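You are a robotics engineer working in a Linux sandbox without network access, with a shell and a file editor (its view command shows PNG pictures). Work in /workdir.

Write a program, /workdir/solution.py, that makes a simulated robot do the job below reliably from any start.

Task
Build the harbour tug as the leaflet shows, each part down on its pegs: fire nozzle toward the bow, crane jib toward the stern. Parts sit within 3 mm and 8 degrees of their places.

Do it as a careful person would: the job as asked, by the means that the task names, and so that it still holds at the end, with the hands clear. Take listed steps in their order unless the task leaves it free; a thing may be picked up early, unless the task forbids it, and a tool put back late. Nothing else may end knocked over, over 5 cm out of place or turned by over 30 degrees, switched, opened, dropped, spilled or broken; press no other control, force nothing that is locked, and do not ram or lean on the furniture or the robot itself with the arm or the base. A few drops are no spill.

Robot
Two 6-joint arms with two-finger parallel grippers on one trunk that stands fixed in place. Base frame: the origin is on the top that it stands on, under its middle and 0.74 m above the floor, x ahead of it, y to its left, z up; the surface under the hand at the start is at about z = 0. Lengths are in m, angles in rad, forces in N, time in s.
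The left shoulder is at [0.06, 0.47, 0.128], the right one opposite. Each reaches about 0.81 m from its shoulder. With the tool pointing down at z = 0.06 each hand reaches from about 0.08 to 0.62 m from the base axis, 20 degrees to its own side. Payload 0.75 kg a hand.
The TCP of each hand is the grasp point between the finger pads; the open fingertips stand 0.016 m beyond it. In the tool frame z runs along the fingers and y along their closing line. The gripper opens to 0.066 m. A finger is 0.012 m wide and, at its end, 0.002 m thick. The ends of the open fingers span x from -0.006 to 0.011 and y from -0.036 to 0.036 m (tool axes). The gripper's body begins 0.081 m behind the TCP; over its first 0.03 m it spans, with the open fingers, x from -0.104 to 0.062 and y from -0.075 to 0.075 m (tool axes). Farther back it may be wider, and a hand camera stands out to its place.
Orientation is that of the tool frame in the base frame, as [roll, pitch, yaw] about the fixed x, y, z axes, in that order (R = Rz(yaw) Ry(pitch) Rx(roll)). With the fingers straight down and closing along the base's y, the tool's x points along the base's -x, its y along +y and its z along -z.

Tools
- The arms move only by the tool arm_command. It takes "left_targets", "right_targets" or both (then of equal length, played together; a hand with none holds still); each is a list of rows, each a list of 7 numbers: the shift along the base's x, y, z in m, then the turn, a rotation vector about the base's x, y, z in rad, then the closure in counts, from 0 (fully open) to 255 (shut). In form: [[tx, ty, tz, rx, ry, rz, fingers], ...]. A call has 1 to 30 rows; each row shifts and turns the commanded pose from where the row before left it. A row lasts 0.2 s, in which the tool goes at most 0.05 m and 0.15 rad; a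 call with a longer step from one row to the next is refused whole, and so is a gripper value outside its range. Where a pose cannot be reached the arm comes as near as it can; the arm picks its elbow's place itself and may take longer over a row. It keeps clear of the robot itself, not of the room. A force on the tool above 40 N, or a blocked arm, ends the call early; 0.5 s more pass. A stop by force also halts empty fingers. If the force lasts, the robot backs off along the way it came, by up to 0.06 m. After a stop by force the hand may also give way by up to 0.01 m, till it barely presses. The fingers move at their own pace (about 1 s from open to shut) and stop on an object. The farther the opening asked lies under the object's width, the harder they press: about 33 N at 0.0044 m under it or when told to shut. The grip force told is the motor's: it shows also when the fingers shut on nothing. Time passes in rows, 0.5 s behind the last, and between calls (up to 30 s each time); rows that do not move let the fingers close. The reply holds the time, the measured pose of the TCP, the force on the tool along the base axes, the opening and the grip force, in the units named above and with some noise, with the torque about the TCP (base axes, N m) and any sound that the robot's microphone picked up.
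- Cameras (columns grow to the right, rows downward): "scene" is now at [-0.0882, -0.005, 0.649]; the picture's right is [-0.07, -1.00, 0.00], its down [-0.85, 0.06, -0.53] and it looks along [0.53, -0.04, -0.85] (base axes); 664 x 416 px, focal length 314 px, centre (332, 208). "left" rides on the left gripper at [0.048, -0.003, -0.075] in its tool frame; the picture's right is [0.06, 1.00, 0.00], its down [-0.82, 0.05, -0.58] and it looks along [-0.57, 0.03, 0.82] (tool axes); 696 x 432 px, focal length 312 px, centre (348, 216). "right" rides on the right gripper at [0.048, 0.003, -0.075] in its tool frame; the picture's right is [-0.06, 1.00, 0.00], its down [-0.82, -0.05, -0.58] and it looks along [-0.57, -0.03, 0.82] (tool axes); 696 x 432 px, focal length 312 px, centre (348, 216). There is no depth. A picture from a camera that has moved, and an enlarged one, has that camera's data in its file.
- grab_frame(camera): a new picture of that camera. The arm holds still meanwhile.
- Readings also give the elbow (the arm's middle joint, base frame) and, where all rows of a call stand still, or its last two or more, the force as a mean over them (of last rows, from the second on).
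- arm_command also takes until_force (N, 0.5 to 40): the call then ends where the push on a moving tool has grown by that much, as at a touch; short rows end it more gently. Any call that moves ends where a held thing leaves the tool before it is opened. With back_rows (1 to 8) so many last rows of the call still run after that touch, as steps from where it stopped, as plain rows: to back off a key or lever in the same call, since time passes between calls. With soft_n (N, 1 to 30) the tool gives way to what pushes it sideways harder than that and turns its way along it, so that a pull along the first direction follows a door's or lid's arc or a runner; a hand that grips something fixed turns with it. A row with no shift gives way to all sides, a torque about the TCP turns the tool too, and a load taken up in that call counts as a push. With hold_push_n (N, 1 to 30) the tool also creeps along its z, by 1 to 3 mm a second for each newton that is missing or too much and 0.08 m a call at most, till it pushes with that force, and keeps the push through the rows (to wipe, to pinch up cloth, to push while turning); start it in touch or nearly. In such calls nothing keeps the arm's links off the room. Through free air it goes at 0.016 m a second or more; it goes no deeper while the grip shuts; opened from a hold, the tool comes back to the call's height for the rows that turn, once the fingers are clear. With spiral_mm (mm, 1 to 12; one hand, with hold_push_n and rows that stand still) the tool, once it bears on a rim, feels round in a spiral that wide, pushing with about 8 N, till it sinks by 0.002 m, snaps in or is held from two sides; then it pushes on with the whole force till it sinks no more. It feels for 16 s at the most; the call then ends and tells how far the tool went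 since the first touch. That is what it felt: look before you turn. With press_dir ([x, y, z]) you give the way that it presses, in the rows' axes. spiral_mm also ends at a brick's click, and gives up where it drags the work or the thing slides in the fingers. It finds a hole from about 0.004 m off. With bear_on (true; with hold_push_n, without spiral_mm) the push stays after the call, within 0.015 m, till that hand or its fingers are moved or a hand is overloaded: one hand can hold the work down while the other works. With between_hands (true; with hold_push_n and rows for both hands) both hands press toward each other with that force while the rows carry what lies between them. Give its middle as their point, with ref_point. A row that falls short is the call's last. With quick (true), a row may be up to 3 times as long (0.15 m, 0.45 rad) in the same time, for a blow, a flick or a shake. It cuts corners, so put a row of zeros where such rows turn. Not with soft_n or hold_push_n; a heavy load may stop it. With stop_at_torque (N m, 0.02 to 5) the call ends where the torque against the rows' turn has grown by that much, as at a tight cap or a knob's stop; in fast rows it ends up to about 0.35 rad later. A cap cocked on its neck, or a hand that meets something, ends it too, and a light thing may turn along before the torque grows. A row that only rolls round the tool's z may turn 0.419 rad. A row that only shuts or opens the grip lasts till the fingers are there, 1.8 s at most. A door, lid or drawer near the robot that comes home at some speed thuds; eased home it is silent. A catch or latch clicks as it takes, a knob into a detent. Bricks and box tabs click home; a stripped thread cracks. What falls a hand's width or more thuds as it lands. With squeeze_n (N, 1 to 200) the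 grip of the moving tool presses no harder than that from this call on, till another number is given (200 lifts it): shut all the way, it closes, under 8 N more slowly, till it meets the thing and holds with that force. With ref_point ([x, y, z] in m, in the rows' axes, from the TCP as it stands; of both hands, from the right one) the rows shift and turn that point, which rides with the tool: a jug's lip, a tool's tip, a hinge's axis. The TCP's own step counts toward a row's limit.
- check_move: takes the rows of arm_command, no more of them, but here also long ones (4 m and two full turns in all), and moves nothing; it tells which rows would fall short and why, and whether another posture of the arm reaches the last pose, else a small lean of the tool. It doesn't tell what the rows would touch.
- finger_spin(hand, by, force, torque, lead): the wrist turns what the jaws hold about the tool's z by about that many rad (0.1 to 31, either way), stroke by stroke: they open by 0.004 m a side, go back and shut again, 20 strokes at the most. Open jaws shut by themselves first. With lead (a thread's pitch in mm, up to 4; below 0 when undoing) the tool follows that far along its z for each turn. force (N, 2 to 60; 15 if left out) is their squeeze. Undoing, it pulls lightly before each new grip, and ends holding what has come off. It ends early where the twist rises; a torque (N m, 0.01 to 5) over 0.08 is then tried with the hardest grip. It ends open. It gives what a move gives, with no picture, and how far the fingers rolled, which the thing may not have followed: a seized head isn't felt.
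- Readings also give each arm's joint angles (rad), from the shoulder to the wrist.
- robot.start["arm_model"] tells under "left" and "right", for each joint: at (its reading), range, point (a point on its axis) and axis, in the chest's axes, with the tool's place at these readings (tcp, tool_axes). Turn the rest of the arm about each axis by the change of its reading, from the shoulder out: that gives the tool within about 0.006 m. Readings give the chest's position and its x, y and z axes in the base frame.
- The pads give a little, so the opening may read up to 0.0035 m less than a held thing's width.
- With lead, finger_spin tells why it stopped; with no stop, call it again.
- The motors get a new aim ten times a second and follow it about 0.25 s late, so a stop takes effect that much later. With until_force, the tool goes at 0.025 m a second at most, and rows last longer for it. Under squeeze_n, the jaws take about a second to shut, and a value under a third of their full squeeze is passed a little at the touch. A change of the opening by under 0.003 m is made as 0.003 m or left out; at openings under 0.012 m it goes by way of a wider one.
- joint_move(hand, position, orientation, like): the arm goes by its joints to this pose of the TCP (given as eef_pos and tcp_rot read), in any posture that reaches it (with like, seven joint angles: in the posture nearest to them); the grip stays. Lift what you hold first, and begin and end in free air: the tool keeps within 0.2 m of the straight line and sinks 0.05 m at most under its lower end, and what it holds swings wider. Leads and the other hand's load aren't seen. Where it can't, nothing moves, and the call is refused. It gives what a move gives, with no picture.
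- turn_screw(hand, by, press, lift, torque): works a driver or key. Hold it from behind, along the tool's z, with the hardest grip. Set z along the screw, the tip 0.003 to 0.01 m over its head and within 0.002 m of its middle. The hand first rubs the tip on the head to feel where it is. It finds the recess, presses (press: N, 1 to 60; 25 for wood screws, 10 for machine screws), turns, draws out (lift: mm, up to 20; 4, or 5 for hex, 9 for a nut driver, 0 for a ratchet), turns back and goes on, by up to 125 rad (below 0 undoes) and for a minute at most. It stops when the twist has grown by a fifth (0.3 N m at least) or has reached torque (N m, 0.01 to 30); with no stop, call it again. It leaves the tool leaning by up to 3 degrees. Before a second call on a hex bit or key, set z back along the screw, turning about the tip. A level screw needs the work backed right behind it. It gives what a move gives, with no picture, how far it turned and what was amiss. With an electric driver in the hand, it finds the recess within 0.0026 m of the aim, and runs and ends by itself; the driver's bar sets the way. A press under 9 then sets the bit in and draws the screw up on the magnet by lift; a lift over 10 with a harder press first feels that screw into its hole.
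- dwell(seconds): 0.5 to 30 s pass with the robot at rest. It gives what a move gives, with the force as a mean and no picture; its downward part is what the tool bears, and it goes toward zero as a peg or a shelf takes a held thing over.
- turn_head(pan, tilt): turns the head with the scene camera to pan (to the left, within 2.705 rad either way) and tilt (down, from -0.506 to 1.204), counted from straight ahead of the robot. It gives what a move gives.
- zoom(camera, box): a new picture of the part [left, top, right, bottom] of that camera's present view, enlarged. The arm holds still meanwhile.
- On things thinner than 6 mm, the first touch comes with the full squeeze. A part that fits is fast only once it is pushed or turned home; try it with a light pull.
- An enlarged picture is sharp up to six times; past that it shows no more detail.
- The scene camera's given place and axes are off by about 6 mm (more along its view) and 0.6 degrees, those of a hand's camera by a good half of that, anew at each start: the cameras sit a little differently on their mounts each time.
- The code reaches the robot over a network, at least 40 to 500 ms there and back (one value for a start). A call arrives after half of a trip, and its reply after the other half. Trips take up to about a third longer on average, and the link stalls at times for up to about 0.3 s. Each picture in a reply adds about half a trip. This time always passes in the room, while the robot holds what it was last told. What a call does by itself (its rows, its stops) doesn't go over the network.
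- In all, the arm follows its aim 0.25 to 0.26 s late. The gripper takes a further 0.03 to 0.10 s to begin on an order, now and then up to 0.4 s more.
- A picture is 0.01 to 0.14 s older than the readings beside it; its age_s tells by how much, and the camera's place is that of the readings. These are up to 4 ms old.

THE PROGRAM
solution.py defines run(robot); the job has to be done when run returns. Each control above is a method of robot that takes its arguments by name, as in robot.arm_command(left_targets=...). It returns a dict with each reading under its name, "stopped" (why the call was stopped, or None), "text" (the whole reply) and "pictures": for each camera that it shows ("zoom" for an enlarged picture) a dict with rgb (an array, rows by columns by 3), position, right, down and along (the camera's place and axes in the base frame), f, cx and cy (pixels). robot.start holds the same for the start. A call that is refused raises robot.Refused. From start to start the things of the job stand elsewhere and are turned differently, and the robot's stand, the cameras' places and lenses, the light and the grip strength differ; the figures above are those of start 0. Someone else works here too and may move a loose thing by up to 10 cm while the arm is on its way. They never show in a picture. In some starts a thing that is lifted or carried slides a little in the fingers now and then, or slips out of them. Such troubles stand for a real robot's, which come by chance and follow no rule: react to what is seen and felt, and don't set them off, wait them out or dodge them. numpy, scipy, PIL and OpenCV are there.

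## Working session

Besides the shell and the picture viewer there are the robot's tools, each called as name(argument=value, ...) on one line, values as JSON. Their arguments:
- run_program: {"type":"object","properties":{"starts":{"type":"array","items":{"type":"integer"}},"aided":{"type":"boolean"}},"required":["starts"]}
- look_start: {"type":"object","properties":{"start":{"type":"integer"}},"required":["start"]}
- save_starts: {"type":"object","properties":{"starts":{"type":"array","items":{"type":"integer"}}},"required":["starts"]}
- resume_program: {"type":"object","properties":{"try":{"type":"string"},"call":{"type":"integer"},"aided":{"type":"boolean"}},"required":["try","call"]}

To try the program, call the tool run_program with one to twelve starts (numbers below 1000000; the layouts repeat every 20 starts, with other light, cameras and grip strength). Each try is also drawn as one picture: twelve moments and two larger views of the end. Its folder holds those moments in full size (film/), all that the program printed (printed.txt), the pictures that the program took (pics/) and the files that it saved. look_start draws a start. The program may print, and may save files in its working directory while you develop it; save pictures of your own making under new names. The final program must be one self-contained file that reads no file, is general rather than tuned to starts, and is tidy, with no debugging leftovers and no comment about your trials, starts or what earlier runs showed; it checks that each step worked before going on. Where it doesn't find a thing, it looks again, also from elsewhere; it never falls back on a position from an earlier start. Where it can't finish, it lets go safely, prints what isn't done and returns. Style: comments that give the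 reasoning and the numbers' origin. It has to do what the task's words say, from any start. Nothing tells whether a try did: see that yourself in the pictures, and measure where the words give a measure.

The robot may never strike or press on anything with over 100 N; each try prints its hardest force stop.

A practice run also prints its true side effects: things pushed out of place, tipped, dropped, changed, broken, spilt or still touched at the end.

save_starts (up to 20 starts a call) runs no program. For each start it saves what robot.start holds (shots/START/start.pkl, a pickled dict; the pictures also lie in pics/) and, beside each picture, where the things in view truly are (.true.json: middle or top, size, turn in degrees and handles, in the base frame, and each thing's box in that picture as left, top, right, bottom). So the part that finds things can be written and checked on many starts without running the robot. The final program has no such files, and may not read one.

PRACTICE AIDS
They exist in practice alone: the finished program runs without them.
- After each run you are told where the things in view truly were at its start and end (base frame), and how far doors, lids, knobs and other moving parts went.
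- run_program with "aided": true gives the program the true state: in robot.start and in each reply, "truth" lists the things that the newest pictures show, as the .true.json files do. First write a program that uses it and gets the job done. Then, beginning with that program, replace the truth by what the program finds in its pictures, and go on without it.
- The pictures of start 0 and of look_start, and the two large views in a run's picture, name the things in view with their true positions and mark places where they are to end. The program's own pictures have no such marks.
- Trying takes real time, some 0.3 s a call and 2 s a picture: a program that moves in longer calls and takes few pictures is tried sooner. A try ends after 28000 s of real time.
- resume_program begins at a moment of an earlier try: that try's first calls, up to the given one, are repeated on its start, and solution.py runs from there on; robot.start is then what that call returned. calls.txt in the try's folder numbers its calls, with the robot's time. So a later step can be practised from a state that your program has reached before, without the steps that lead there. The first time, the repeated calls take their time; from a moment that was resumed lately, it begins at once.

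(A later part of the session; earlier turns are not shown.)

```bash
cd /workdir && ls && cat build.sh && wc -l src/*.py && cat src/00_head.py src/10_geometry.py src/20_paint.py src/25_kit.py
```

```text
__pycache__
build.sh
dev
pics
runs
shots
solution.py
src
start0
tools
tug.py
#!/bin/bash
cd /workdir; cat src/*.py > tug.py
   10 src/00_head.py
  230 src/10_geometry.py
    3 src/20_paint.py
  124 src/25_kit.py
  127 src/30_vision.py
   82 src/35_fit.py
  206 src/40_arm.py
   66 src/45_gauge.py
  848 total
"""Builds the harbour tug: twenty parts, each found, picked up and set on its pegs."""

import itertools
import math

import cv2
import numpy as np
from scipy.optimize import linear_sum_assignment
from scipy.spatial.transform import Rotation

# --------------------------------------------------------------------------
# Rigid motions. Lengths are in mm throughout; only the robot's calls use m.
# --------------------------------------------------------------------------

UP = np.array([0.0, 0.0, 1.0])
DEG = math.pi / 180


def pose(place=(0, 0, 0), turn=None):
    T = np.eye(4)
    T[:3, 3] = place
    if turn is not None:
        T[:3, :3] = turn
    return T


def rotation(vector):
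    return cv2.Rodrigues(np.array(vector, float))[0]


def rotation_vector(R):
    return Rotation.from_matrix(R).as_rotvec()


def upright(x, y, z, yaw=0.0):
    return pose((x, y, z), rotation((0, 0, yaw)))


def inverse(T):
    return pose(-T[:3, :3].T @ T[:3, 3], T[:3, :3].T)


def carry(T, points):
    return np.asarray(points) @ T[:3, :3].T + T[:3, 3]


def twist(step):
    """The pose for a shift and a rotation vector."""
    return pose(step[:3], rotation(step[3:]))


def untwist(T):
    return np.concatenate([T[:3, 3], rotation_vector(T[:3, :3])])


def yaw_of(T):
    return math.atan2(T[1, 0] - T[0, 1], T[0, 0] + T[1, 1])


def tilt_of(T):
    return math.acos(np.clip(T[2, 2], -1, 1))


def wrap(angle):
    return (angle + math.pi) % (2 * math.pi) - math.pi


def unit(v):
    v = np.asarray(v, float)
    return v / np.maximum(np.linalg.norm(v, axis=-1, keepdims=True), 1e-12)


def spread(mm, degrees):
    """Covariance of a pose from its standard deviations (one, or one an axis)."""
    sigma = np.concatenate([np.ones(3) * mm, np.ones(3) * DEG * np.array(degrees)])
    return np.diag(sigma ** 2)


def adjoint(T):
    """Takes a small twist from the frame that T carries into the outer one."""
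    A = np.zeros((6, 6))
    A[:3, :3] = A[3:, 3:] = T[:3, :3]
    A[:3, 3:] = np.cross(T[:3, 3], T[:3, :3].T).T
    return A


# --------------------------------------------------------------------------
# Shapes: every piece is a skin over a stack of rings.
# --------------------------------------------------------------------------

def rounded(length, width, radius, z):
    """A level ring: a rectangle whose corners are arcs of four facets."""
    if radius == 0:
        return np.array([[sx * length / 2, sy * width / 2, z]
                         for sx, sy in ((1, 1), (-1, 1), (-1, -1), (1, -1))])
    return np.array([
        [sx * (length / 2 - radius) + radius * math.cos(a),
         sy * (width / 2 - radius) + radius * math.sin(a), z]
        for k, (sx, sy) in enumerate(((1, 1), (-1, 1), (-1, -1), (1, -1)))
        for a in (k + np.arange(5) / 4) * math.pi / 2])


def loft(paint, rings, at=(0, 0, 0)):
    """Rings are (length, width, corner radius, z), from the bottom up."""
    return paint, np.array([rounded(*ring) for ring in rings]) + at


def block(paint, length, width, z0, z1, radius=0, bevel=0, at=(0, 0, 0)):
    rings = [(length, width, radius, z0), (length, width, radius, z1 - bevel)]
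    if bevel:
        rings.append((length - 2 * bevel, width - 2 * bevel,
                      radius and max(radius - bevel, 0.2), z1))
    return loft(paint, rings, at)


def lathe(paint, profile, at=(0, 0, 0), axis=(0, 0, 1), facets=16):
    """A turned piece; the profile is (radius, distance along the axis)."""
    axis = unit(axis)
    u = unit(np.cross((0, 1, 0) if abs(axis[1]) < 0.9 else (0, 0, 1), axis))
    angles = np.arange(facets)[:, None] * 2 * math.pi / facets
    circle = np.cos(angles) * u + np.sin(angles) * np.cross(axis, u)
    return paint, np.array([r * circle + h * axis + at for r, h in profile])


class Shape:
    """The edges, faces and convex solids of a list of (paint, rings) pieces.

    With `solids`, only so many of the first pieces hide what is behind them.
    """

    def __init__(self, pieces, solids=None):
        self.pieces = pieces
        ends, sides, quads, normals, paints = [], [], [], [], []
        self.solids = []
        first = 0
        for number, (paint, rings) in enumerate(pieces):
            levels, n = rings.shape[:2]
            ahead = np.roll(rings, -1, axis=1)
            walls = np.stack([rings[:-1], ahead[:-1], ahead[1:], rings[1:]], 2)
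            # Each cap is a fan of triangles, kept as quads with a double corner.
            low, high = (np.broadcast_to(r.mean(0), r.shape) for r in rings[[0, -1]])
            faces = np.concatenate([np.stack([low, low, ahead[0], rings[0]], 1)[None], walls,
                                    np.stack([rings[-1], ahead[-1], high, high], 1)[None]])
            normal = unit(np.cross(faces[:, :, 2] - faces[:, :, 0], faces[:, :, 3] - faces[:, :, 1]))
            index = first + np.arange((levels + 1) * n).reshape(levels + 1, n)
            ends += [np.stack([rings, ahead], 2), np.stack([rings[:-1], rings[1:]], 2)]
            sides += [np.stack([index[:-1], index[1:]], 2),
                      np.stack([np.roll(index, 1, axis=1), index], 2)[1:-1]]
            quads.append(faces.reshape(-1, 4, 3))
            normals.append(normal.reshape(-1, 3))
            paints += [PAINT_INDEX[paint]] * index.size
            first += index.size
            if solids is None or number < solids:
                self._cut_into_solids(rings, faces, normal)
        self.ends = np.concatenate([e.reshape(-1, 2, 3) for e in ends])
        self.sides = np.concatenate([s.reshape(-1, 2) for s in sides])
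        self.quads = np.concatenate(quads)
        self.normals = np.concatenate(normals)
        self.paints = np.array(paints)
        self.middles = self.quads.mean(1)
        a, b = self.sides.T
        self.convex = np.sum((self.middles[b] - self.middles[a]) * self.normals[a], 1) < 1e-6
        # Facets of a round piece meet at 22.5 degrees and are shaded smoothly.
        self.sharp = np.sum(self.normals[a] * self.normals[b], 1) < math.cos(27 * DEG)
        self.corners = np.concatenate([rings.reshape(-1, 3) for _, rings in pieces])
        self.low, self.high = self.corners.min(0), self.corners.max(0)
        self.middle = (self.low + self.high) / 2
        self.radius = np.linalg.norm(self.corners - self.middle, axis=1).max()

    def _cut_into_solids(self, rings, faces, normal):
        """Cuts a piece at its waists, so that each length of it is convex."""
        middle = faces[:, 0].mean(1)
        waists = [k for k in range(1, len(rings) - 1)
                  if (middle[k + 1] - middle[k]) @ normal[k, 0] > 1e-6]
        cuts = [0] + waists + [len(rings) - 1]
        for lo, hi in zip(cuts, cuts[1:]):
            n = np.concatenate([normal[lo + 1:hi + 1].reshape(-1, 3), normal[[0, -1], 0]])
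            points = rings[lo:hi + 1].reshape(-1, 3)
            centre = points.mean(0)
            self.solids.append((n, (points @ n.T).max(0), centre,
                                np.linalg.norm(points - centre, axis=1).max()))

    def hides(self, eye, points, margin=-0.05):
        """Which points lie behind or in this shape, grown by the margin.

        The default shrinks it a hair, so that it doesn't hide its own edges.
        """
        hidden = np.zeros(len(points), bool)
        rays = points - eye
        length = np.linalg.norm(rays, axis=1)
        for n, offset, centre, radius in self.solids:
            to = centre - eye
            along = np.minimum(rays @ to / length, length)
            miss = to @ to - 2 * along * (rays @ to) / length + along ** 2
            near = np.flatnonzero((miss < (radius + 2 * abs(margin)) ** 2) & ~hidden)
            if len(near):
                rate = rays[near] @ n.T
                rate[np.abs(rate) < 1e-9] = 1e-9
                t = (offset + margin - n @ eye) / rate
                enter = np.where(rate < 0, t, 0).max(1)
                hidden[near] = enter < np.where(rate > 0, t, 1).min(1).clip(max=1)
        return hidden

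    def outline(self, eye, step):
        """Points, about a step apart, on the edges that face the eye.

        Gives the points, their edges, their places along these (0 to 1), the
        face on the inner side of each, and whether they are on a silhouette.
        """
        front = np.sum((eye - self.middles) * self.normals, 1) > 0
        a, b = front[self.sides].T
        rim = (a != b) & self.convex
        edges = np.flatnonzero(rim | (a & b & self.sharp))
        span = self.ends[edges, 1] - self.ends[edges, 0]
        sight = unit(self.ends[edges, 0] - eye)
        seen = np.linalg.norm(np.cross(span, sight), axis=1)
        total = np.cumsum(seen)
        marks = np.arange(step / 2, total[-1], step)
        k = np.searchsorted(total, marks)
        share = 1 - (total[k] - marks) / seen[k]
        edge = edges[k]
        points = self.ends[edge, 0] + share[:, None] * span[k]
        face = np.where(a[edge], *self.sides[edge].T)
        return points, edge, share, face, rim[edge]

    def surface(self, eye, count):
        """About so many points, spread evenly over the faces that the eye sees."""
        q = self.quads
        area = np.linalg.norm(np.cross(q[:, 2] - q[:, 0], q[:, 3] - q[:, 1]), axis=1)
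        seen = area * np.sum(unit(eye - self.middles) * self.normals, 1).clip(min=0)
        total = np.cumsum(seen)
        k = np.arange(count) + 0.5
        face = np.searchsorted(total, k / count * total[-1])
        # The R2 low-discrepancy sequence, kept a little off the faces' borders.
        s, t = (0.1 + 0.8 * (k * c % 1)[:, None] for c in (0.7548777, 0.5698403))
        q = q[face]
        points = (1 - t) * ((1 - s) * q[:, 0] + s * q[:, 1]) + t * ((1 - s) * q[:, 3] + s * q[:, 2])
        return points, face


PAINTS = {k: None for k in 'yellow black brown blue tan grey white red orange peg glass roofing deck finger'.split()}
PAINT_INDEX = {name: k for k, name in enumerate(PAINTS)}

# --------------------------------------------------------------------------
# The kit, as measured in close-up pictures. Each part's origin is the middle
# of its underside, and its x points to the bow once it is built in.
# --------------------------------------------------------------------------

PEG_HEIGHT = 7
DECK_HEIGHT = 66
BOTH = (1, -1)


def foot(paint, length, width, height=10):
    return block(paint, length, width, 0, height, 2, 0.6)


def peg(length, width, x=0, y=0, z=0):
    return block("peg", length, width, 0, PEG_HEIGHT, bevel=1.3, at=(x, y, z))


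def hull_ring(inset, z):
    """The deck's border: two superelliptic ends joined by straight sides."""
    a = np.linspace(0, math.pi / 2, 17)
    c, s = np.cos(a).clip(min=0), np.sin(a)
    bow = np.c_[49.2 + (140.8 - inset) * c ** 0.829, (66.1 - inset) * s ** 1.143]
    stern = np.c_[-128.7 - (61.3 - inset) * c ** 0.747, (66.1 - inset) * s ** 0.747]
    port = np.vstack([bow, stern[::-1]])
    ring = np.vstack([port, port[-2:0:-1] * (1, -1)])
    return np.c_[ring, np.full(len(ring), z)]


HULL_PEGS = [peg(12, 18, -158), peg(7, 24, -114), peg(12, 26, -70), peg(11, 9, -60, 48),
             peg(19, 8, -70, -48), peg(16, 16, -10), peg(10, 10, 70), peg(9, 20, 130),
             *[peg(13, 6, -140, 44 * s) for s in BOTH], *[peg(16, 7, 30, 48 * s) for s in BOTH],
             lathe("peg", [(4, 0), (4, 5.7), (2.7, 7)], (168, 0, 0))]
RAIL = ("black", np.array([hull_ring(0, -2), hull_ring(0, 0.4), hull_ring(3.5, 0.4), hull_ring(3.5, 0)]))
HULL = Shape(HULL_PEGS + [RAIL], solids=len(HULL_PEGS))

SHAPES = {name: Shape(pieces) for name, pieces in {
    "bollard": [
        foot("yellow", 22, 13),
        *[lathe("black", [(3.2, 9.5), (3.2, 17.6), (4.2, 18.6), (4.2, 19)], (6 * s, 0, 0)) for s in BOTH]],
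    "deck hatch": [
        foot("brown", 26, 32, 12),
        *[block("black", 21, 0.6, 11, 12.05, at=(0, y, 0)) for y in (-9, -3, 3, 9)]],
    "towing post": [
        foot("black", 15, 38),
        *[lathe("black", [(4.5, 9.5), (4.5, 27)], (0, 11 * s, 0)) for s in BOTH],
        lathe("black", [(3, -19), (3, 19)], (0, 0, 20), (0, 1, 0))],
    "towing winch": [
        foot("blue", 28, 44),
        *[lathe("blue", [(12, 17), (12, 21)], (0, 0, 18), (0, s, 0)) for s in BOTH],
        lathe("tan", [(8.6, -17), (8.6, 17)], (0, 0, 18), (0, 1, 0))],
    "capstan": [
        lathe("grey", [(7.5, 0), (7.5, 11), (6, 12.1), (4.5, 15), (4.7, 18), (7, 20), (5, 22)])],
    "anchor windlass": [
        foot("grey", 18, 36), block("grey", 14, 10, 9.5, 22.5, 2, 0.8),
        *[lathe("black", [(6, 5), (4, 9), (4, 13), (6, 17)], (0, 0, 16), (0, s, 0)) for s in BOTH]],
    "crane post": [
        foot("orange", 20, 16), block("orange", 16, 13, 9.5, 36, 3), peg(10, 7, z=36)],
    "lifeboat": [
        foot("grey", 30, 15),
        loft("orange", [(33, 10.5, 4, 9.5), (46, 19, 9, 18), (32, 10, 4, 23)])],
    "life raft": [
        foot("grey", 26, 14),
        lathe("white", [(3.8, -13), (6.5, -11), (6.5, 11), (3.8, 13)], (0, 0, 15), (1, 0, 0)),
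        *[lathe("red", [(6.6, -1), (6.6, 1)], (6 * s, 0, 15), (1, 0, 0)) for s in BOTH]],
    "deckhouse": [
        block("white", 130, 52, 0, 26, 5, 0.6), block("roofing", 120, 44, 25, 26.2),
        peg(22, 12, 10, 0, 26), peg(8, 6, 54, 0, 26), *[peg(10, 6, -50, 15 * s, 26) for s in BOTH],
        block("brown", 11.3, 52.3, 1.5, 22, at=(-44.4, 0, 0)),
        *[lathe("glass", [(3.2, -26.15), (3.2, 26.15)], (x, 0, 16), (0, 1, 0)) for x in (-20, 0, 20, 40)]],
    "crane jib": [
        foot("orange", 28, 15, 14),
        lathe("orange", [(3.5, 0), (2.2, 40.3)], (-11, 0, 9.3), (-1, 0, 0.32), facets=6),
        block("black", 2, 2, 14, 21, at=(-48.3, 0, 0))],
    "wheelhouse": [
        block("white", 42, 40, 0, 25, 3, 0.6), peg(20, 14, z=25),
        *[block("glass", 9.4, 40.3, 11.7, 22, at=(11.5 * k, 0, 0)) for k in (-1, 0, 1)],
        *[block("glass", 42.3, 9.4, 11.7, 22, at=(0, 11.5 * k, 0)) for k in (-1, 0, 1)]],
    "fire nozzle": [
        foot("red", 15, 14, 12), lathe("red", [(4, 11), (4, 19), (2, 21)]),
        lathe("red", [(2.7, 0), (2.7, 10.8), (1.6, 17.8)], (0, 0, 18), (1, 0, 0.4))],
    "smoke stack": [
        block("yellow", 20, 15, 0, 26, 5), block("black", 20, 15, 26, 35, 5, 1.1),
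        *[lathe("grey", [(2.6, 34), (2.6, 40)], (4 * s, 0, 0)) for s in BOTH]],
    "roof": [block("red", 50, 46, 0, 10, 5, 0.6), peg(10, 7, z=10)],
    "mast": [
        foot("white", 18, 18, 11), loft("white", [(13, 13, 2, 10.5), (12, 12, 2, 44)]), peg(6, 9, z=44),
        block("white", 3, 38, 36.3, 39), *[block("yellow", 3, 3, 39, 42, at=(0, 17 * s, 0)) for s in BOTH]],
    "radar": [foot("blue", 14, 16, 11), block("blue", 6, 38, 11.5, 16, 1, 0.5)],
}.items()}

# The leaflet's steps 2 to 7: the part, what it stands on, and where on that.
LEAFLET = [
    ("bollard", "hull", (-140, 44, 0)), ("bollard", "hull", (-140, -44, 0)),
    ("deck hatch", "hull", (-158, 0, 0)), ("towing post", "hull", (-114, 0, 0)),
    ("towing winch", "hull", (-70, 0, 0)),
    ("capstan", "hull", (168, 0, 0)), ("anchor windlass", "hull", (130, 0, 0)),
    ("crane post", "hull", (-60, 48, 0)), ("lifeboat", "hull", (-70, -48, 0)),
    ("life raft", "hull", (30, 48, 0)), ("life raft", "hull", (30, -48, 0)),
    ("deckhouse", "hull", (30, 0, 0)), ("crane jib", "crane post", (0, 0, 36)),
    ("wheelhouse", "deckhouse", (10, 0, 26)), ("fire nozzle", "deckhouse", (54, 0, 26)),
    ("smoke stack", "deckhouse", (-50, 15, 26)), ("smoke stack", "deckhouse", (-50, -15, 26)),
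    ("roof", "wheelhouse", (0, 0, 25)), ("mast", "roof", (0, 0, 10)), ("radar", "mast", (0, 0, 44))]

# These have a front and a back; the others look the same after a half turn.
ONE_WAY = {"deckhouse", "crane jib", "fire nozzle"}

TIP_REACH = 16    # from the TCP to the fingertips
TIP_X = 4         # the tips' middle lies this far to the camera's side


def fingers(gap, wide=False):
    """The last 46 mm of both fingers, in the tool's frame."""
    sections = [(-19.2, 16.4, 4.5, 22.5, TIP_REACH - 46), (-2.5, 7.5, -0.13, 1.42, TIP_REACH)]
    shape = Shape([("finger", np.array([
        [[x + 1.5, s * (gap / 2 + y), z] for x, y in ((x1, y1), (x0, y1), (x0, y0), (x1, y0))[::s]]
        for x0, x1, y0, y1, z in sections])) for s in BOTH])
    # The real fingers go on where this model is cut off: no edge shows there.
    cut = shape.ends[:, :, 2].max(1) < TIP_REACH - 45
    shape.sharp &= ~cut
    shape.convex &= ~cut
    return shape
```

```bash
cd /workdir && cat src/30_vision.py src/35_fit.py
```

```text
# --------------------------------------------------------------------------
# Vision: shapes are fitted to pictures by their edges.
# --------------------------------------------------------------------------

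class Picture:
    """A picture with its lens; `read` is the camera's pose as the robot gives it."""

    def __init__(self, data):
        self.rgb = np.asarray(data["rgb"], np.float32)
        self.f = float(data["f"])
        # The robot counts from the picture's corner, arrays from a pixel's middle.
        self.centre = np.array([data["cx"], data["cy"]], float) - 0.5
        self.size = np.array(self.rgb.shape[1::-1])
        axes = np.array([data["right"], data["down"], data["along"]], float).T
        self.read = pose(1000 * np.array(data["position"]), Rotation.from_matrix(axes).as_matrix())
        self._blurred = {}

    def project(self, points):
        """Pixels of points that are given in the camera's frame."""
        points = np.asarray(points)
        return self.f * points[..., :2] / np.maximum(points[..., 2:], 1) + self.centre

    def ray(self, pixel):
        return np.append((np.asarray(pixel) - self.centre) / self.f, 1)

    def inside(self, pixels, border=2):
        return np.all((pixels >= border) & (pixels <= self.size - 1 - border), axis=-1)

    def box_round(self, points, border):
        """A box of this picture's shape round the points; zooms are sharp up to six times."""
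        pixels = self.project(points).clip(0, self.size) + 0.5
        low, high = pixels.min(0), pixels.max(0)
        half = self.size / 2 * np.clip(border * np.max((high - low) / self.size), 1 / 6, 1)
        middle = np.clip((low + high) / 2, half, self.size - half)
        return np.concatenate([middle - half, middle + half]).tolist()

    def colours(self, pixels, blur):
        """The colours at a 2-D array of pixels, blurred by so many pixels."""
        blur = round(max(blur, 0.5) * 4) / 4
        if blur not in self._blurred:
            self._blurred[blur] = cv2.GaussianBlur(self.rgb, (0, 0), blur)
        return cv2.remap(self._blurred[blur], pixels.astype(np.float32), None,
                         cv2.INTER_LINEAR, borderMode=cv2.BORDER_REPLICATE)


def hidden_by(things, points, margin):
    """Which points (camera frame) the things, each a (shape, pose), cover."""
    hidden = np.zeros(len(points), bool)
    for shape, T in things:
        back = inverse(T)
        hidden |= shape.hides(back[:3, 3], carry(back, points), margin)
    return hidden


class Edges:
    """The visible edge points of a shape at the pose T in a camera's frame."""

    def __init__(self, shape, T, picture, step, covers=(), margin=0.7):
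        eye = inverse(T)[:3, 3]
        points, edge, share, face, rim = shape.outline(eye, step)
        seen = carry(T, points)
        keep = np.flatnonzero((seen[:, 2] > 20) & picture.inside(picture.project(seen), 3))
        keep = keep[~shape.hides(eye, points[keep])]
        keep = keep[~hidden_by(covers, seen[keep], margin)]
        self.picture = picture
        self.points, self.edge, self.share = points[keep], edge[keep], share[keep]
        self.rim, self.paint = rim[keep], shape.paints[face[keep]]
        self.pixels = picture.project(seen[keep])
        self.scale = picture.f / seen[keep, 2]
        span = unit(shape.ends[self.edge, 1] - shape.ends[self.edge, 0])
        self.along = unit(picture.project(carry(T, self.points + 0.1 * span)) - self.pixels)
        self.out = self.along[:, ::-1] * (1, -1)
        inner = shape.middles[face[keep]] - self.points
        inner -= span * np.sum(inner * span, 1, keepdims=True)
        inward = picture.project(carry(T, self.points + 0.1 * unit(inner))) - self.pixels
        self.out[np.sum(inward * self.out, 1) > 0] *= -1

    def offsets(self, T):
        """How far each point has moved outward at the pose T, in pixels."""
        return np.sum((self.picture.project(carry(T, self.points)) - self.pixels) * self.out, 1)

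    def slopes(self, T):
        """The change of the offsets with a small twist in the shape's frame."""
        seen = carry(T, self.points)
        depth = seen[:, 2:]
        pull = np.hstack([self.out, -np.sum(self.out * seen[:, :2], 1, keepdims=True) / depth])
        pull = (self.picture.f / depth * pull) @ T[:3, :3]
        return np.hstack([pull, np.cross(self.points, pull)])

    def search(self, reach, blur):
        """Finds the picture's edges within a reach (pixels) across each point.

        Keeps the best few for each point: their offsets and their strengths.
        """
        pitch = max(0.5, blur / 1.5)
        half = int(reach / pitch) + 3
        ticks = np.arange(-half, half + 1) * pitch
        across = self.pixels[:, None] + ticks[:, None] * self.out[:, None]
        side = self.along[:, None] * max(1.0, 1.2 * blur)
        before, middle, after = (self.picture.colours(across + k * side, blur) for k in (-1, 0, 1))
        colour = (before + middle + after) / 3
        rise = np.linalg.norm(colour[:, 2:] - colour[:, :-2], axis=2) / (2 * pitch)
        drift = np.linalg.norm(after - before, axis=2)[:, 2:-2] / (2 * max(1.0, 1.2 * blur))
        left, peak, right = rise[:, :-2], rise[:, 1:-1], rise[:, 2:]
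        place = ticks[2:-2] + pitch * (left - right) / np.minimum(2 * (left - 2 * peak + right), -1e-6)
        # A step's height is its steepest rise times 2.5 widths of its blur,
        # of which the lens gives about 0.8 pixels. An edge that runs askew
        # to the shape's is something else's.
        height = (peak - drift).clip(min=0) * 2.5 * math.hypot(blur, 0.8)
        contrast = height / (colour[:, 2:-2].mean(2) + 40)
        strength = contrast ** 2 / (contrast ** 2 + 0.15 ** 2)
        strength *= (peak > left) & (peak >= right) & self.picture.inside(across[:, 2:-2], 1)
        best = np.argsort(-strength, axis=1)[:, :5]
        self.found = np.take_along_axis(place, best, 1).clip(-2 * reach, 2 * reach)
        self.strength = np.take_along_axis(strength, best, 1)

    def match(self, T, sigma):
        """Shares each point out among the edges near it, or none of them.

        Gives each point's mean miss in pixels and the weight that it has.
        """
        miss = self.found - self.offsets(T)[:, None]
        likely = self.strength * np.exp(-0.5 * (miss / sigma) ** 2)
        total = likely.sum(1)
        return (likely * miss).sum(1) / (total + 1e-9), total / (total + 0.15)


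def edge_maps(picture, shrink):
    """For each of 12 directions, how clearly an edge crosses it at each pixel."""
    image = cv2.resize(cv2.GaussianBlur(picture.rgb, (0, 0), 0.7 / shrink), None,
                       fx=shrink, fy=shrink, interpolation=cv2.INTER_AREA)
    gx, gy = (cv2.Sobel(image, cv2.CV_32F, *d) / 8 for d in ((1, 0), (0, 1)))
    level = (image.mean(2) + 40) ** 2
    xx, xy, yy = ((a * b).sum(2) / level for a, b in ((gx, gx), (gx, gy), (gy, gy)))
    rise = [np.sqrt((xx * c * c + 2 * xy * c * s + yy * s * s).clip(min=0))
            for c, s in ((math.cos(a), math.sin(a)) for a in np.arange(12) * math.pi / 12)]
    steps = [3 * (rise[k] - rise[k - 6]).clip(min=0) for k in range(12)]
    return [g * g / (g * g + 0.2 ** 2) for g in steps]


def slide(shape, picture, poses, reach, grain, covers=()):
    """Slides the outline at each pose over the picture, up to a reach (mm).

    The grain (mm) is the step of that search. Gives (score, pose), best first.
    """
    middle = carry(poses[0], shape.middle)
    shrink = min(1.0, max(middle[2], 50) / picture.f / grain)
    half = int(reach * shrink * picture.f / max(middle[2], 50)) + 1
    maps = [np.pad(m, half + 1) for m in edge_maps(picture, shrink)]
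    found = []
    for T in poses:
        edges = Edges(shape, T, picture, max(1.0, shape.radius / 40), covers)
        if len(edges.points) < 10:
            continue
        cells = np.round((edges.pixels + 0.5) * shrink + 0.5).astype(int)
        ways = np.round(np.arctan2(*edges.out.T[::-1]) * 12 / math.pi).astype(int) % 12
        score = sum(maps[k][v:v + 2 * half + 1, u:u + 2 * half + 1]
                    for (u, v), k in zip(cells, ways)) / (len(cells) + 20)
        shift = (np.array(np.unravel_index(score.argmax(), score.shape))[::-1] - half) / shrink
        was = picture.project(carry(T, edges.points.mean(0)))
        swing = np.cross(unit(picture.ray(was)), unit(picture.ray(was + shift)))
        found.append((float(score.max()), pose(turn=rotation(swing)) @ T))
    return sorted(found, key=lambda item: -item[0])


class Fit:
    """A shape's pose in a camera's frame, refined on the edges in its pictures.

    `guess` and `doubt` (a covariance in the shape's frame) are what is known
    beforehand. The search begins at `start`, taken to be good to `rough` mm.
    `quality` is the share of the outline that has an edge under it.
    """

    FINEST = 0.12   # mm; the models are about that true
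    RUN = 5.0       # mm of edge that count as one measurement

    def __init__(self, shape, pictures, guess, doubt, covers=(), start=None, rough=1.0):
        self.shape, self.pictures, self.covers = shape, pictures, covers
        self.T = guess if start is None else start
        step = min(1.0, max(0.5, shape.radius / 50))
        trust = np.linalg.inv(doubt)
        rounds = max(2, math.ceil(math.log(rough / self.FINEST) / math.log(1.8)) + 1)
        for sigma in np.geomspace(rough, self.FINEST, rounds):
            views = []
            for picture in pictures:
                edges = Edges(shape, self.T, picture, step * max(1, sigma), covers)
                if len(edges.points) >= 8:
                    width = max(sigma * np.median(edges.scale), 0.5)
                    edges.search(3 * width + 1, np.clip(0.4 * width, 0.6, 3))
                    views.append((edges, width))
            for _ in range(4):
                normal = trust.copy()
                pull = -trust @ untwist(inverse(guess) @ self.T)
                weights = [np.zeros(0)]
                for edges, width in views:
                    miss, weight = edges.match(self.T, width)
                    weights.append(weight)
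                    slopes = edges.slopes(self.T)
                    # While the search is rough, it must be free to follow the edges.
                    weight = weight * step / self.RUN / width ** 2 * sigma / self.FINEST
                    normal += slopes.T @ (slopes * weight[:, None])
                    pull += slopes.T @ (weight * miss)
                self.T = self.T @ twist(np.linalg.solve(normal, pull))
        weights = np.concatenate(weights)
        self.doubt = np.linalg.inv(normal)
        self.length = len(weights) * step / len(pictures)
        self.quality = weights.sum() / (len(weights) + 10)
```

```bash
cd /workdir && cat src/40_arm.py src/45_gauge.py
```

```text
# --------------------------------------------------------------------------
# The arms.
# --------------------------------------------------------------------------

DOWN = np.diag([-1.0, 1.0, -1.0, 1.0])
UPPER_ARM, FOREARM, HAND = 305.8, 300.0, 199.7    # from robot.start["arm_model"]
FULL_GAP = 65.9


class Arm:
    """One arm, moved by poses in the true frame, with its hand camera."""

    # The opening in mm at these closures.
    CLOSURES = (255, 200, 160, 120, 80, 40, 0)
    GAPS = (0, 14, 25, 35.1, 44.9, 56.2, FULL_GAP)

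    LEAST = np.array([1, 1, 1, 0.7, 0.7, 4]) * 1e-3

    def __init__(self, robot, side):
        self.robot, self.side = robot, side
        self.sign = 1 if side == "left" else -1
        self.shoulder = np.array([60.0, 470.0 * self.sign, 128.0])
        self.take(robot.start)
        self.lens = inverse(self.forward(self.joints)) @ Picture(robot.start["pictures"][side]).read
        self.mount = self.lens
        self.errors = np.zeros(12)
        self.aim = self.forward(self.joints)
        self.closure = 0
        self.free = self.adrift = False
        self.travel, self.bias = np.zeros(6), np.zeros(6)
        # How far a joint's command leads it at rest, after moving down and
        # after moving up: friction, measured in free air and learned further.
        self.lead = np.array([[-2.0, -26, -19, -2, -3, -3], [2, -3, -2, 2, 5, 3]]) * 1e-3

    def take(self, reply):
        """Takes this arm's readings from a reply."""
        turn = Rotation.from_euler("xyz", reply[self.side + "_tcp_rot"]).as_matrix()
        self.joints = self.solve(pose(1000 * np.array(reply[self.side + "_eef_pos"]), turn))
        self.gap = 1000 * reply[self.side + "_opening"]
        self.stopped = reply["stopped"] or ("out of reach" if "out of reach" in reply["text"] else None)
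        self.text = reply["text"]

    def forward(self, q):
        """The tool's pose at waist, shoulder, elbow, forearm, wrist and roll angles."""
        upper = rotation((0, 0, q[0])) @ rotation((0, q[1], 0))
        fore = upper @ rotation((0, q[2], 0))
        hand = fore @ rotation((0, 0, q[3])) @ rotation((0, q[4], 0)) @ rotation((0, 0, q[5]))
        return pose(self.shoulder + UPPER_ARM * upper[:, 2] + FOREARM * fore[:, 2] + HAND * hand[:, 2], hand)

    def solve(self, T):
        """The joint angles for a pose, elbow up; a bend of 0 means out of reach."""
        wrist = T[:3, 3] - HAND * T[:3, 2] - self.shoulder
        waist = math.atan2(wrist[1], wrist[0])
        bend = math.acos(np.clip((wrist @ wrist - UPPER_ARM ** 2 - FOREARM ** 2) / (2 * UPPER_ARM * FOREARM), -1, 1))
        lean = (math.atan2(math.hypot(*wrist[:2]), wrist[2])
                - math.atan2(FOREARM * math.sin(bend), UPPER_ARM + FOREARM * math.cos(bend)))
        R = (rotation((0, 0, waist)) @ rotation((0, lean + bend, 0))).T @ T[:3, :3]
        return np.array([waist, lean, bend, math.atan2(R[1, 2], R[0, 2]),
                         math.acos(np.clip(R[2, 2], -1, 1)), math.atan2(R[2, 1], -R[2, 0])])

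    def true_pose(self, joints, errors=None):
        """Where the tool truly is: each joint reads off by a constant, and so does the tool."""
        errors = self.errors if errors is None else errors
        return self.forward(joints + errors[:6]) @ twist(errors[6:])

    def joints_for(self, T):
        return self.solve(T @ inverse(twist(self.errors[6:]))) - self.errors[:6]

    @property
    def tool(self):
        return self.true_pose(self.joints)

    @property
    def camera(self):
        return self.tool @ self.mount

    def reaches(self, T):
        """Whether the pose lies well within the joints' ranges."""
        q = self.joints_for(T)
        return 0.4 < q[2] < 2.75 and abs(q[0]) < 2.7 and abs(q[3]) < 1.3 and 0.3 < q[4] < 2.13 and abs(q[5]) < 2.95

    def path(self, start, goal, pace):
        """Joint angles along a way that swings round the shoulder, a pace (mm) apart."""
        a, b = (self.forward(q)[:3, 3] - self.shoulder for q in (start, goal))
        swing = wrap(math.atan2(b[1], b[0]) - math.atan2(a[1], a[0]))
        count = max(1, math.ceil(max(np.linalg.norm(b - a) / pace, abs(swing) * 400 / pace,
                                     np.abs(goal - start)[3:].max() / 0.13)))
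        steps = []
        for share in np.arange(1, count) / count:
            T = self.forward(start + share * (goal - start))
            radius = (1 - share) * math.hypot(*a[:2]) + share * math.hypot(*b[:2])
            angle = math.atan2(a[1], a[0]) + share * swing
            T[:3, 3] = self.shoulder + (radius * math.cos(angle), radius * math.sin(angle), a[2] + share * (b[2] - a[2]))
            steps.append(self.solve(T))
        return steps + [goal]

    def leads(self, q):
        """How far each command leads its joint when that goes down, and up.

        The shoulder's friction grows with the reach, as its load does.
        """
        leads = self.lead.copy()
        leads[:, 1] -= np.array([8e-5, 1e-5]) * (UPPER_ARM * math.sin(q[1]) + FOREARM * math.sin(q[1] + q[2]) - 420)
        return leads

    def learn_lag(self):
        """Takes up what the last move in free air showed of the joints' friction."""
        lag, joints = self.solve(self.aim) - self.joints, np.arange(6)
        way = (self.travel > 0).astype(int)
        miss = np.clip(lag - self.leads(self.joints)[way, joints], -0.02, 0.02)
        self.lead[way, joints] += 0.1 * miss * (np.abs(self.travel) > 0.02)
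        low, high = off = lag - self.leads(self.joints)
        self.bias = np.where(self.travel != 0, off[way, joints], np.clip(self.bias, high, low))
        self.travel = np.zeros(6)

    def move(self, *poses, pace=35, gap=None, touch=False):
        """Moves through the poses; with `touch`, the last may lie beyond a surface."""
        if gap is not None:
            self.closure = round(np.interp(gap, self.GAPS, self.CLOSURES))
        steps = [self.joints]
        for T in poses:
            steps += self.path(steps[-1], self.joints_for(T), pace)
        return self.follow(steps[1:], touch)

    def follow(self, steps, touch):
        """Leads the joints through these angles, each by its friction in the way that it goes.

        What the last move was off by holds for some 30 mm of way.
        """
        if self.free:
            self.learn_lag()
        q, lag, aims = self.joints, self.solve(self.aim) - self.joints, []
        for step in steps:
            change = np.where(np.abs(step - q) * len(steps) ** 0.5 > self.LEAST, step - q, 0)
            self.bias *= math.exp(-np.linalg.norm(change[:3]) * 400 / 30)
            self.travel = np.where(self.travel * change >= 0, self.travel + change, change)
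            low, high = self.leads(step) + self.bias
            lag = np.where(change == 0, np.clip(lag, low, high), np.where(change > 0, high, low))
            aims.append(self.forward(step + lag))
            q = step
        self.free = self.send(aims) and not touch
        if not self.free:
            self.travel = np.zeros(6)
        return not self.stopped

    def send(self, aims, rest=2):
        """Sends the rows that lead through these commanded poses, then rests."""
        rows = []
        for T in aims:
            step = np.append((T[:3, 3] - self.aim[:3, 3]) / 1000, rotation_vector(T[:3, :3] @ self.aim[:3, :3].T))
            parts = math.ceil(max(np.linalg.norm(step[:3]) / 0.049, np.linalg.norm(step[3:]) / 0.149, 1))
            rows += [(step / parts).tolist() + [self.closure]] * parts
            self.aim = T
        rows += [[0.0] * 6 + [self.closure]] * rest
        for first in range(0, len(rows), 30):
            self.take(self.robot.arm_command(**{self.side + "_targets": rows[first:first + 30]}))
            if self.stopped:
                # The robot has set its command to where the arm stands.
                self.aim, self.adrift = self.forward(self.joints), True
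                return False
        return True

    def anchor(self, aim):
        """Sets the commanded pose outright, where it isn't known."""
        q = self.solve(aim)
        self.take(self.robot.joint_move(
            hand=self.side, position=(aim[:3, 3] / 1000).tolist(),
            orientation=Rotation.from_matrix(aim[:3, :3]).as_euler("xyz").tolist(),
            like=[-self.sign * q[0], q[1] - 0.197, 0, q[2] + 0.197, q[3], q[4], q[5]]))
        self.aim, self.adrift, self.free = aim, False, False

    def grip(self, gap):
        self.closure = round(np.interp(gap, self.GAPS, self.CLOSURES))
        self.send([], rest=3)

    def shoot(self, points=None, border=1.15):
        """A picture, enlarged to the points (true frame) if there are any.

        Its camera's place is finer than the joints' readings, so it replaces them.
        """
        if points is None:
            data = self.robot.grab_frame(camera=self.side)["pictures"][self.side]
        else:
            box = self.wide.box_round(carry(inverse(self.camera), points), border)
            data = self.robot.zoom(camera=self.side, box=box)["pictures"]["zoom"]
        picture = Picture(data)
        self.joints = self.solve(picture.read @ inverse(self.lens))
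        return picture

    def own_fingers(self):
        return fingers(self.gap), inverse(self.mount)

    def find_fingers(self):
        """Finds where the camera truly sits from the open fingers in its picture."""
        self.wide = self.shoot()
        shape, guess = self.own_fingers()
        tips = carry(self.tool, shape.corners[shape.corners[:, 2] > 0])
        pictures = [self.wide, self.shoot(tips, 1.7)]
        # The camera is off by about 3 mm and 0.3 degrees.
        shift = adjoint(self.mount)
        start = slide(shape, self.wide, [guess], 11, 0.4)[0][1]
        fit = Fit(shape, pictures, guess, shift @ spread(3, 0.3) @ shift.T, start=start, rough=2.0)
        self.mount = inverse(fit.T)
        return fit


class Head:
    """The scene camera."""

    def __init__(self, robot):
        self.robot = robot
        self.wide = Picture(robot.start["pictures"]["scene"])
        self.errors = np.zeros(6)

    @property
    def camera(self):
        return self.wide.read @ twist(self.errors)

    def turn(self, pan, tilt):
        self.robot.turn_head(pan=pan, tilt=tilt)
        self.shoot()

    def shoot(self, points=None, border=1.15):
        if points is None:
            self.wide = Picture(self.robot.grab_frame(camera="scene")["pictures"]["scene"])
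            return self.wide
        box = self.wide.box_round(carry(inverse(self.camera), points), border)
        return Picture(self.robot.zoom(camera="scene", box=box)["pictures"]["zoom"])


class Gauge:
    """A Kalman filter that uses the hull as a gauge for both arms and the head.

    Each sight of the hull tells where it stands and how far the joints and
    cameras read off.
    """

    def __init__(self, left, right, head):
        self.state = np.zeros(34)
        left.errors, right.errors, head.errors, self.place = np.split(self.state, [12, 24, 30])
        self.place[2] = DECK_HEIGHT
        arm = [1.2 * DEG] * 3 + [2.5 * DEG] * 3 + [1.0] * 3 + [0.3 * DEG] * 3
        self.doubt = np.diag(np.array(arm + arm + [5, 5, 8] + [0.6 * DEG] * 3 + [0, 0, 0.1, 0]) ** 2)

    @property
    def hull(self):
        return upright(*self.place)

    def loosen(self, mm, degrees):
        """Allows for the hull having been pushed about this much."""
        for k, sigma in ((30, mm), (31, mm), (33, degrees * DEG)):
            self.doubt[k, k] += sigma ** 2

    def expect(self, eye):
        """The hull's pose in a camera's frame, its covariance and its slopes to the state."""
        guess = inverse(eye.camera) @ self.hull
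        slopes = np.zeros((6, len(self.state)))
        for k in range(len(self.state)):
            self.state[k] += 1e-4
            slopes[:, k] = untwist(inverse(guess) @ inverse(eye.camera) @ self.hull) / 1e-4
            self.state[k] -= 1e-4
        # What constant errors don't explain of a camera's place.
        shift = adjoint(inverse(guess))
        return guess, slopes @ self.doubt @ slopes.T + shift @ spread(0.3, 0.1) @ shift.T, slopes

    def learn(self, expected, fit):
        guess, doubt, slopes = expected
        gain = self.doubt @ slopes.T @ np.linalg.inv(doubt)
        self.state += gain @ untwist(inverse(guess) @ fit.T)
        self.doubt -= gain @ (doubt - fit.doubt) @ gain.T
```

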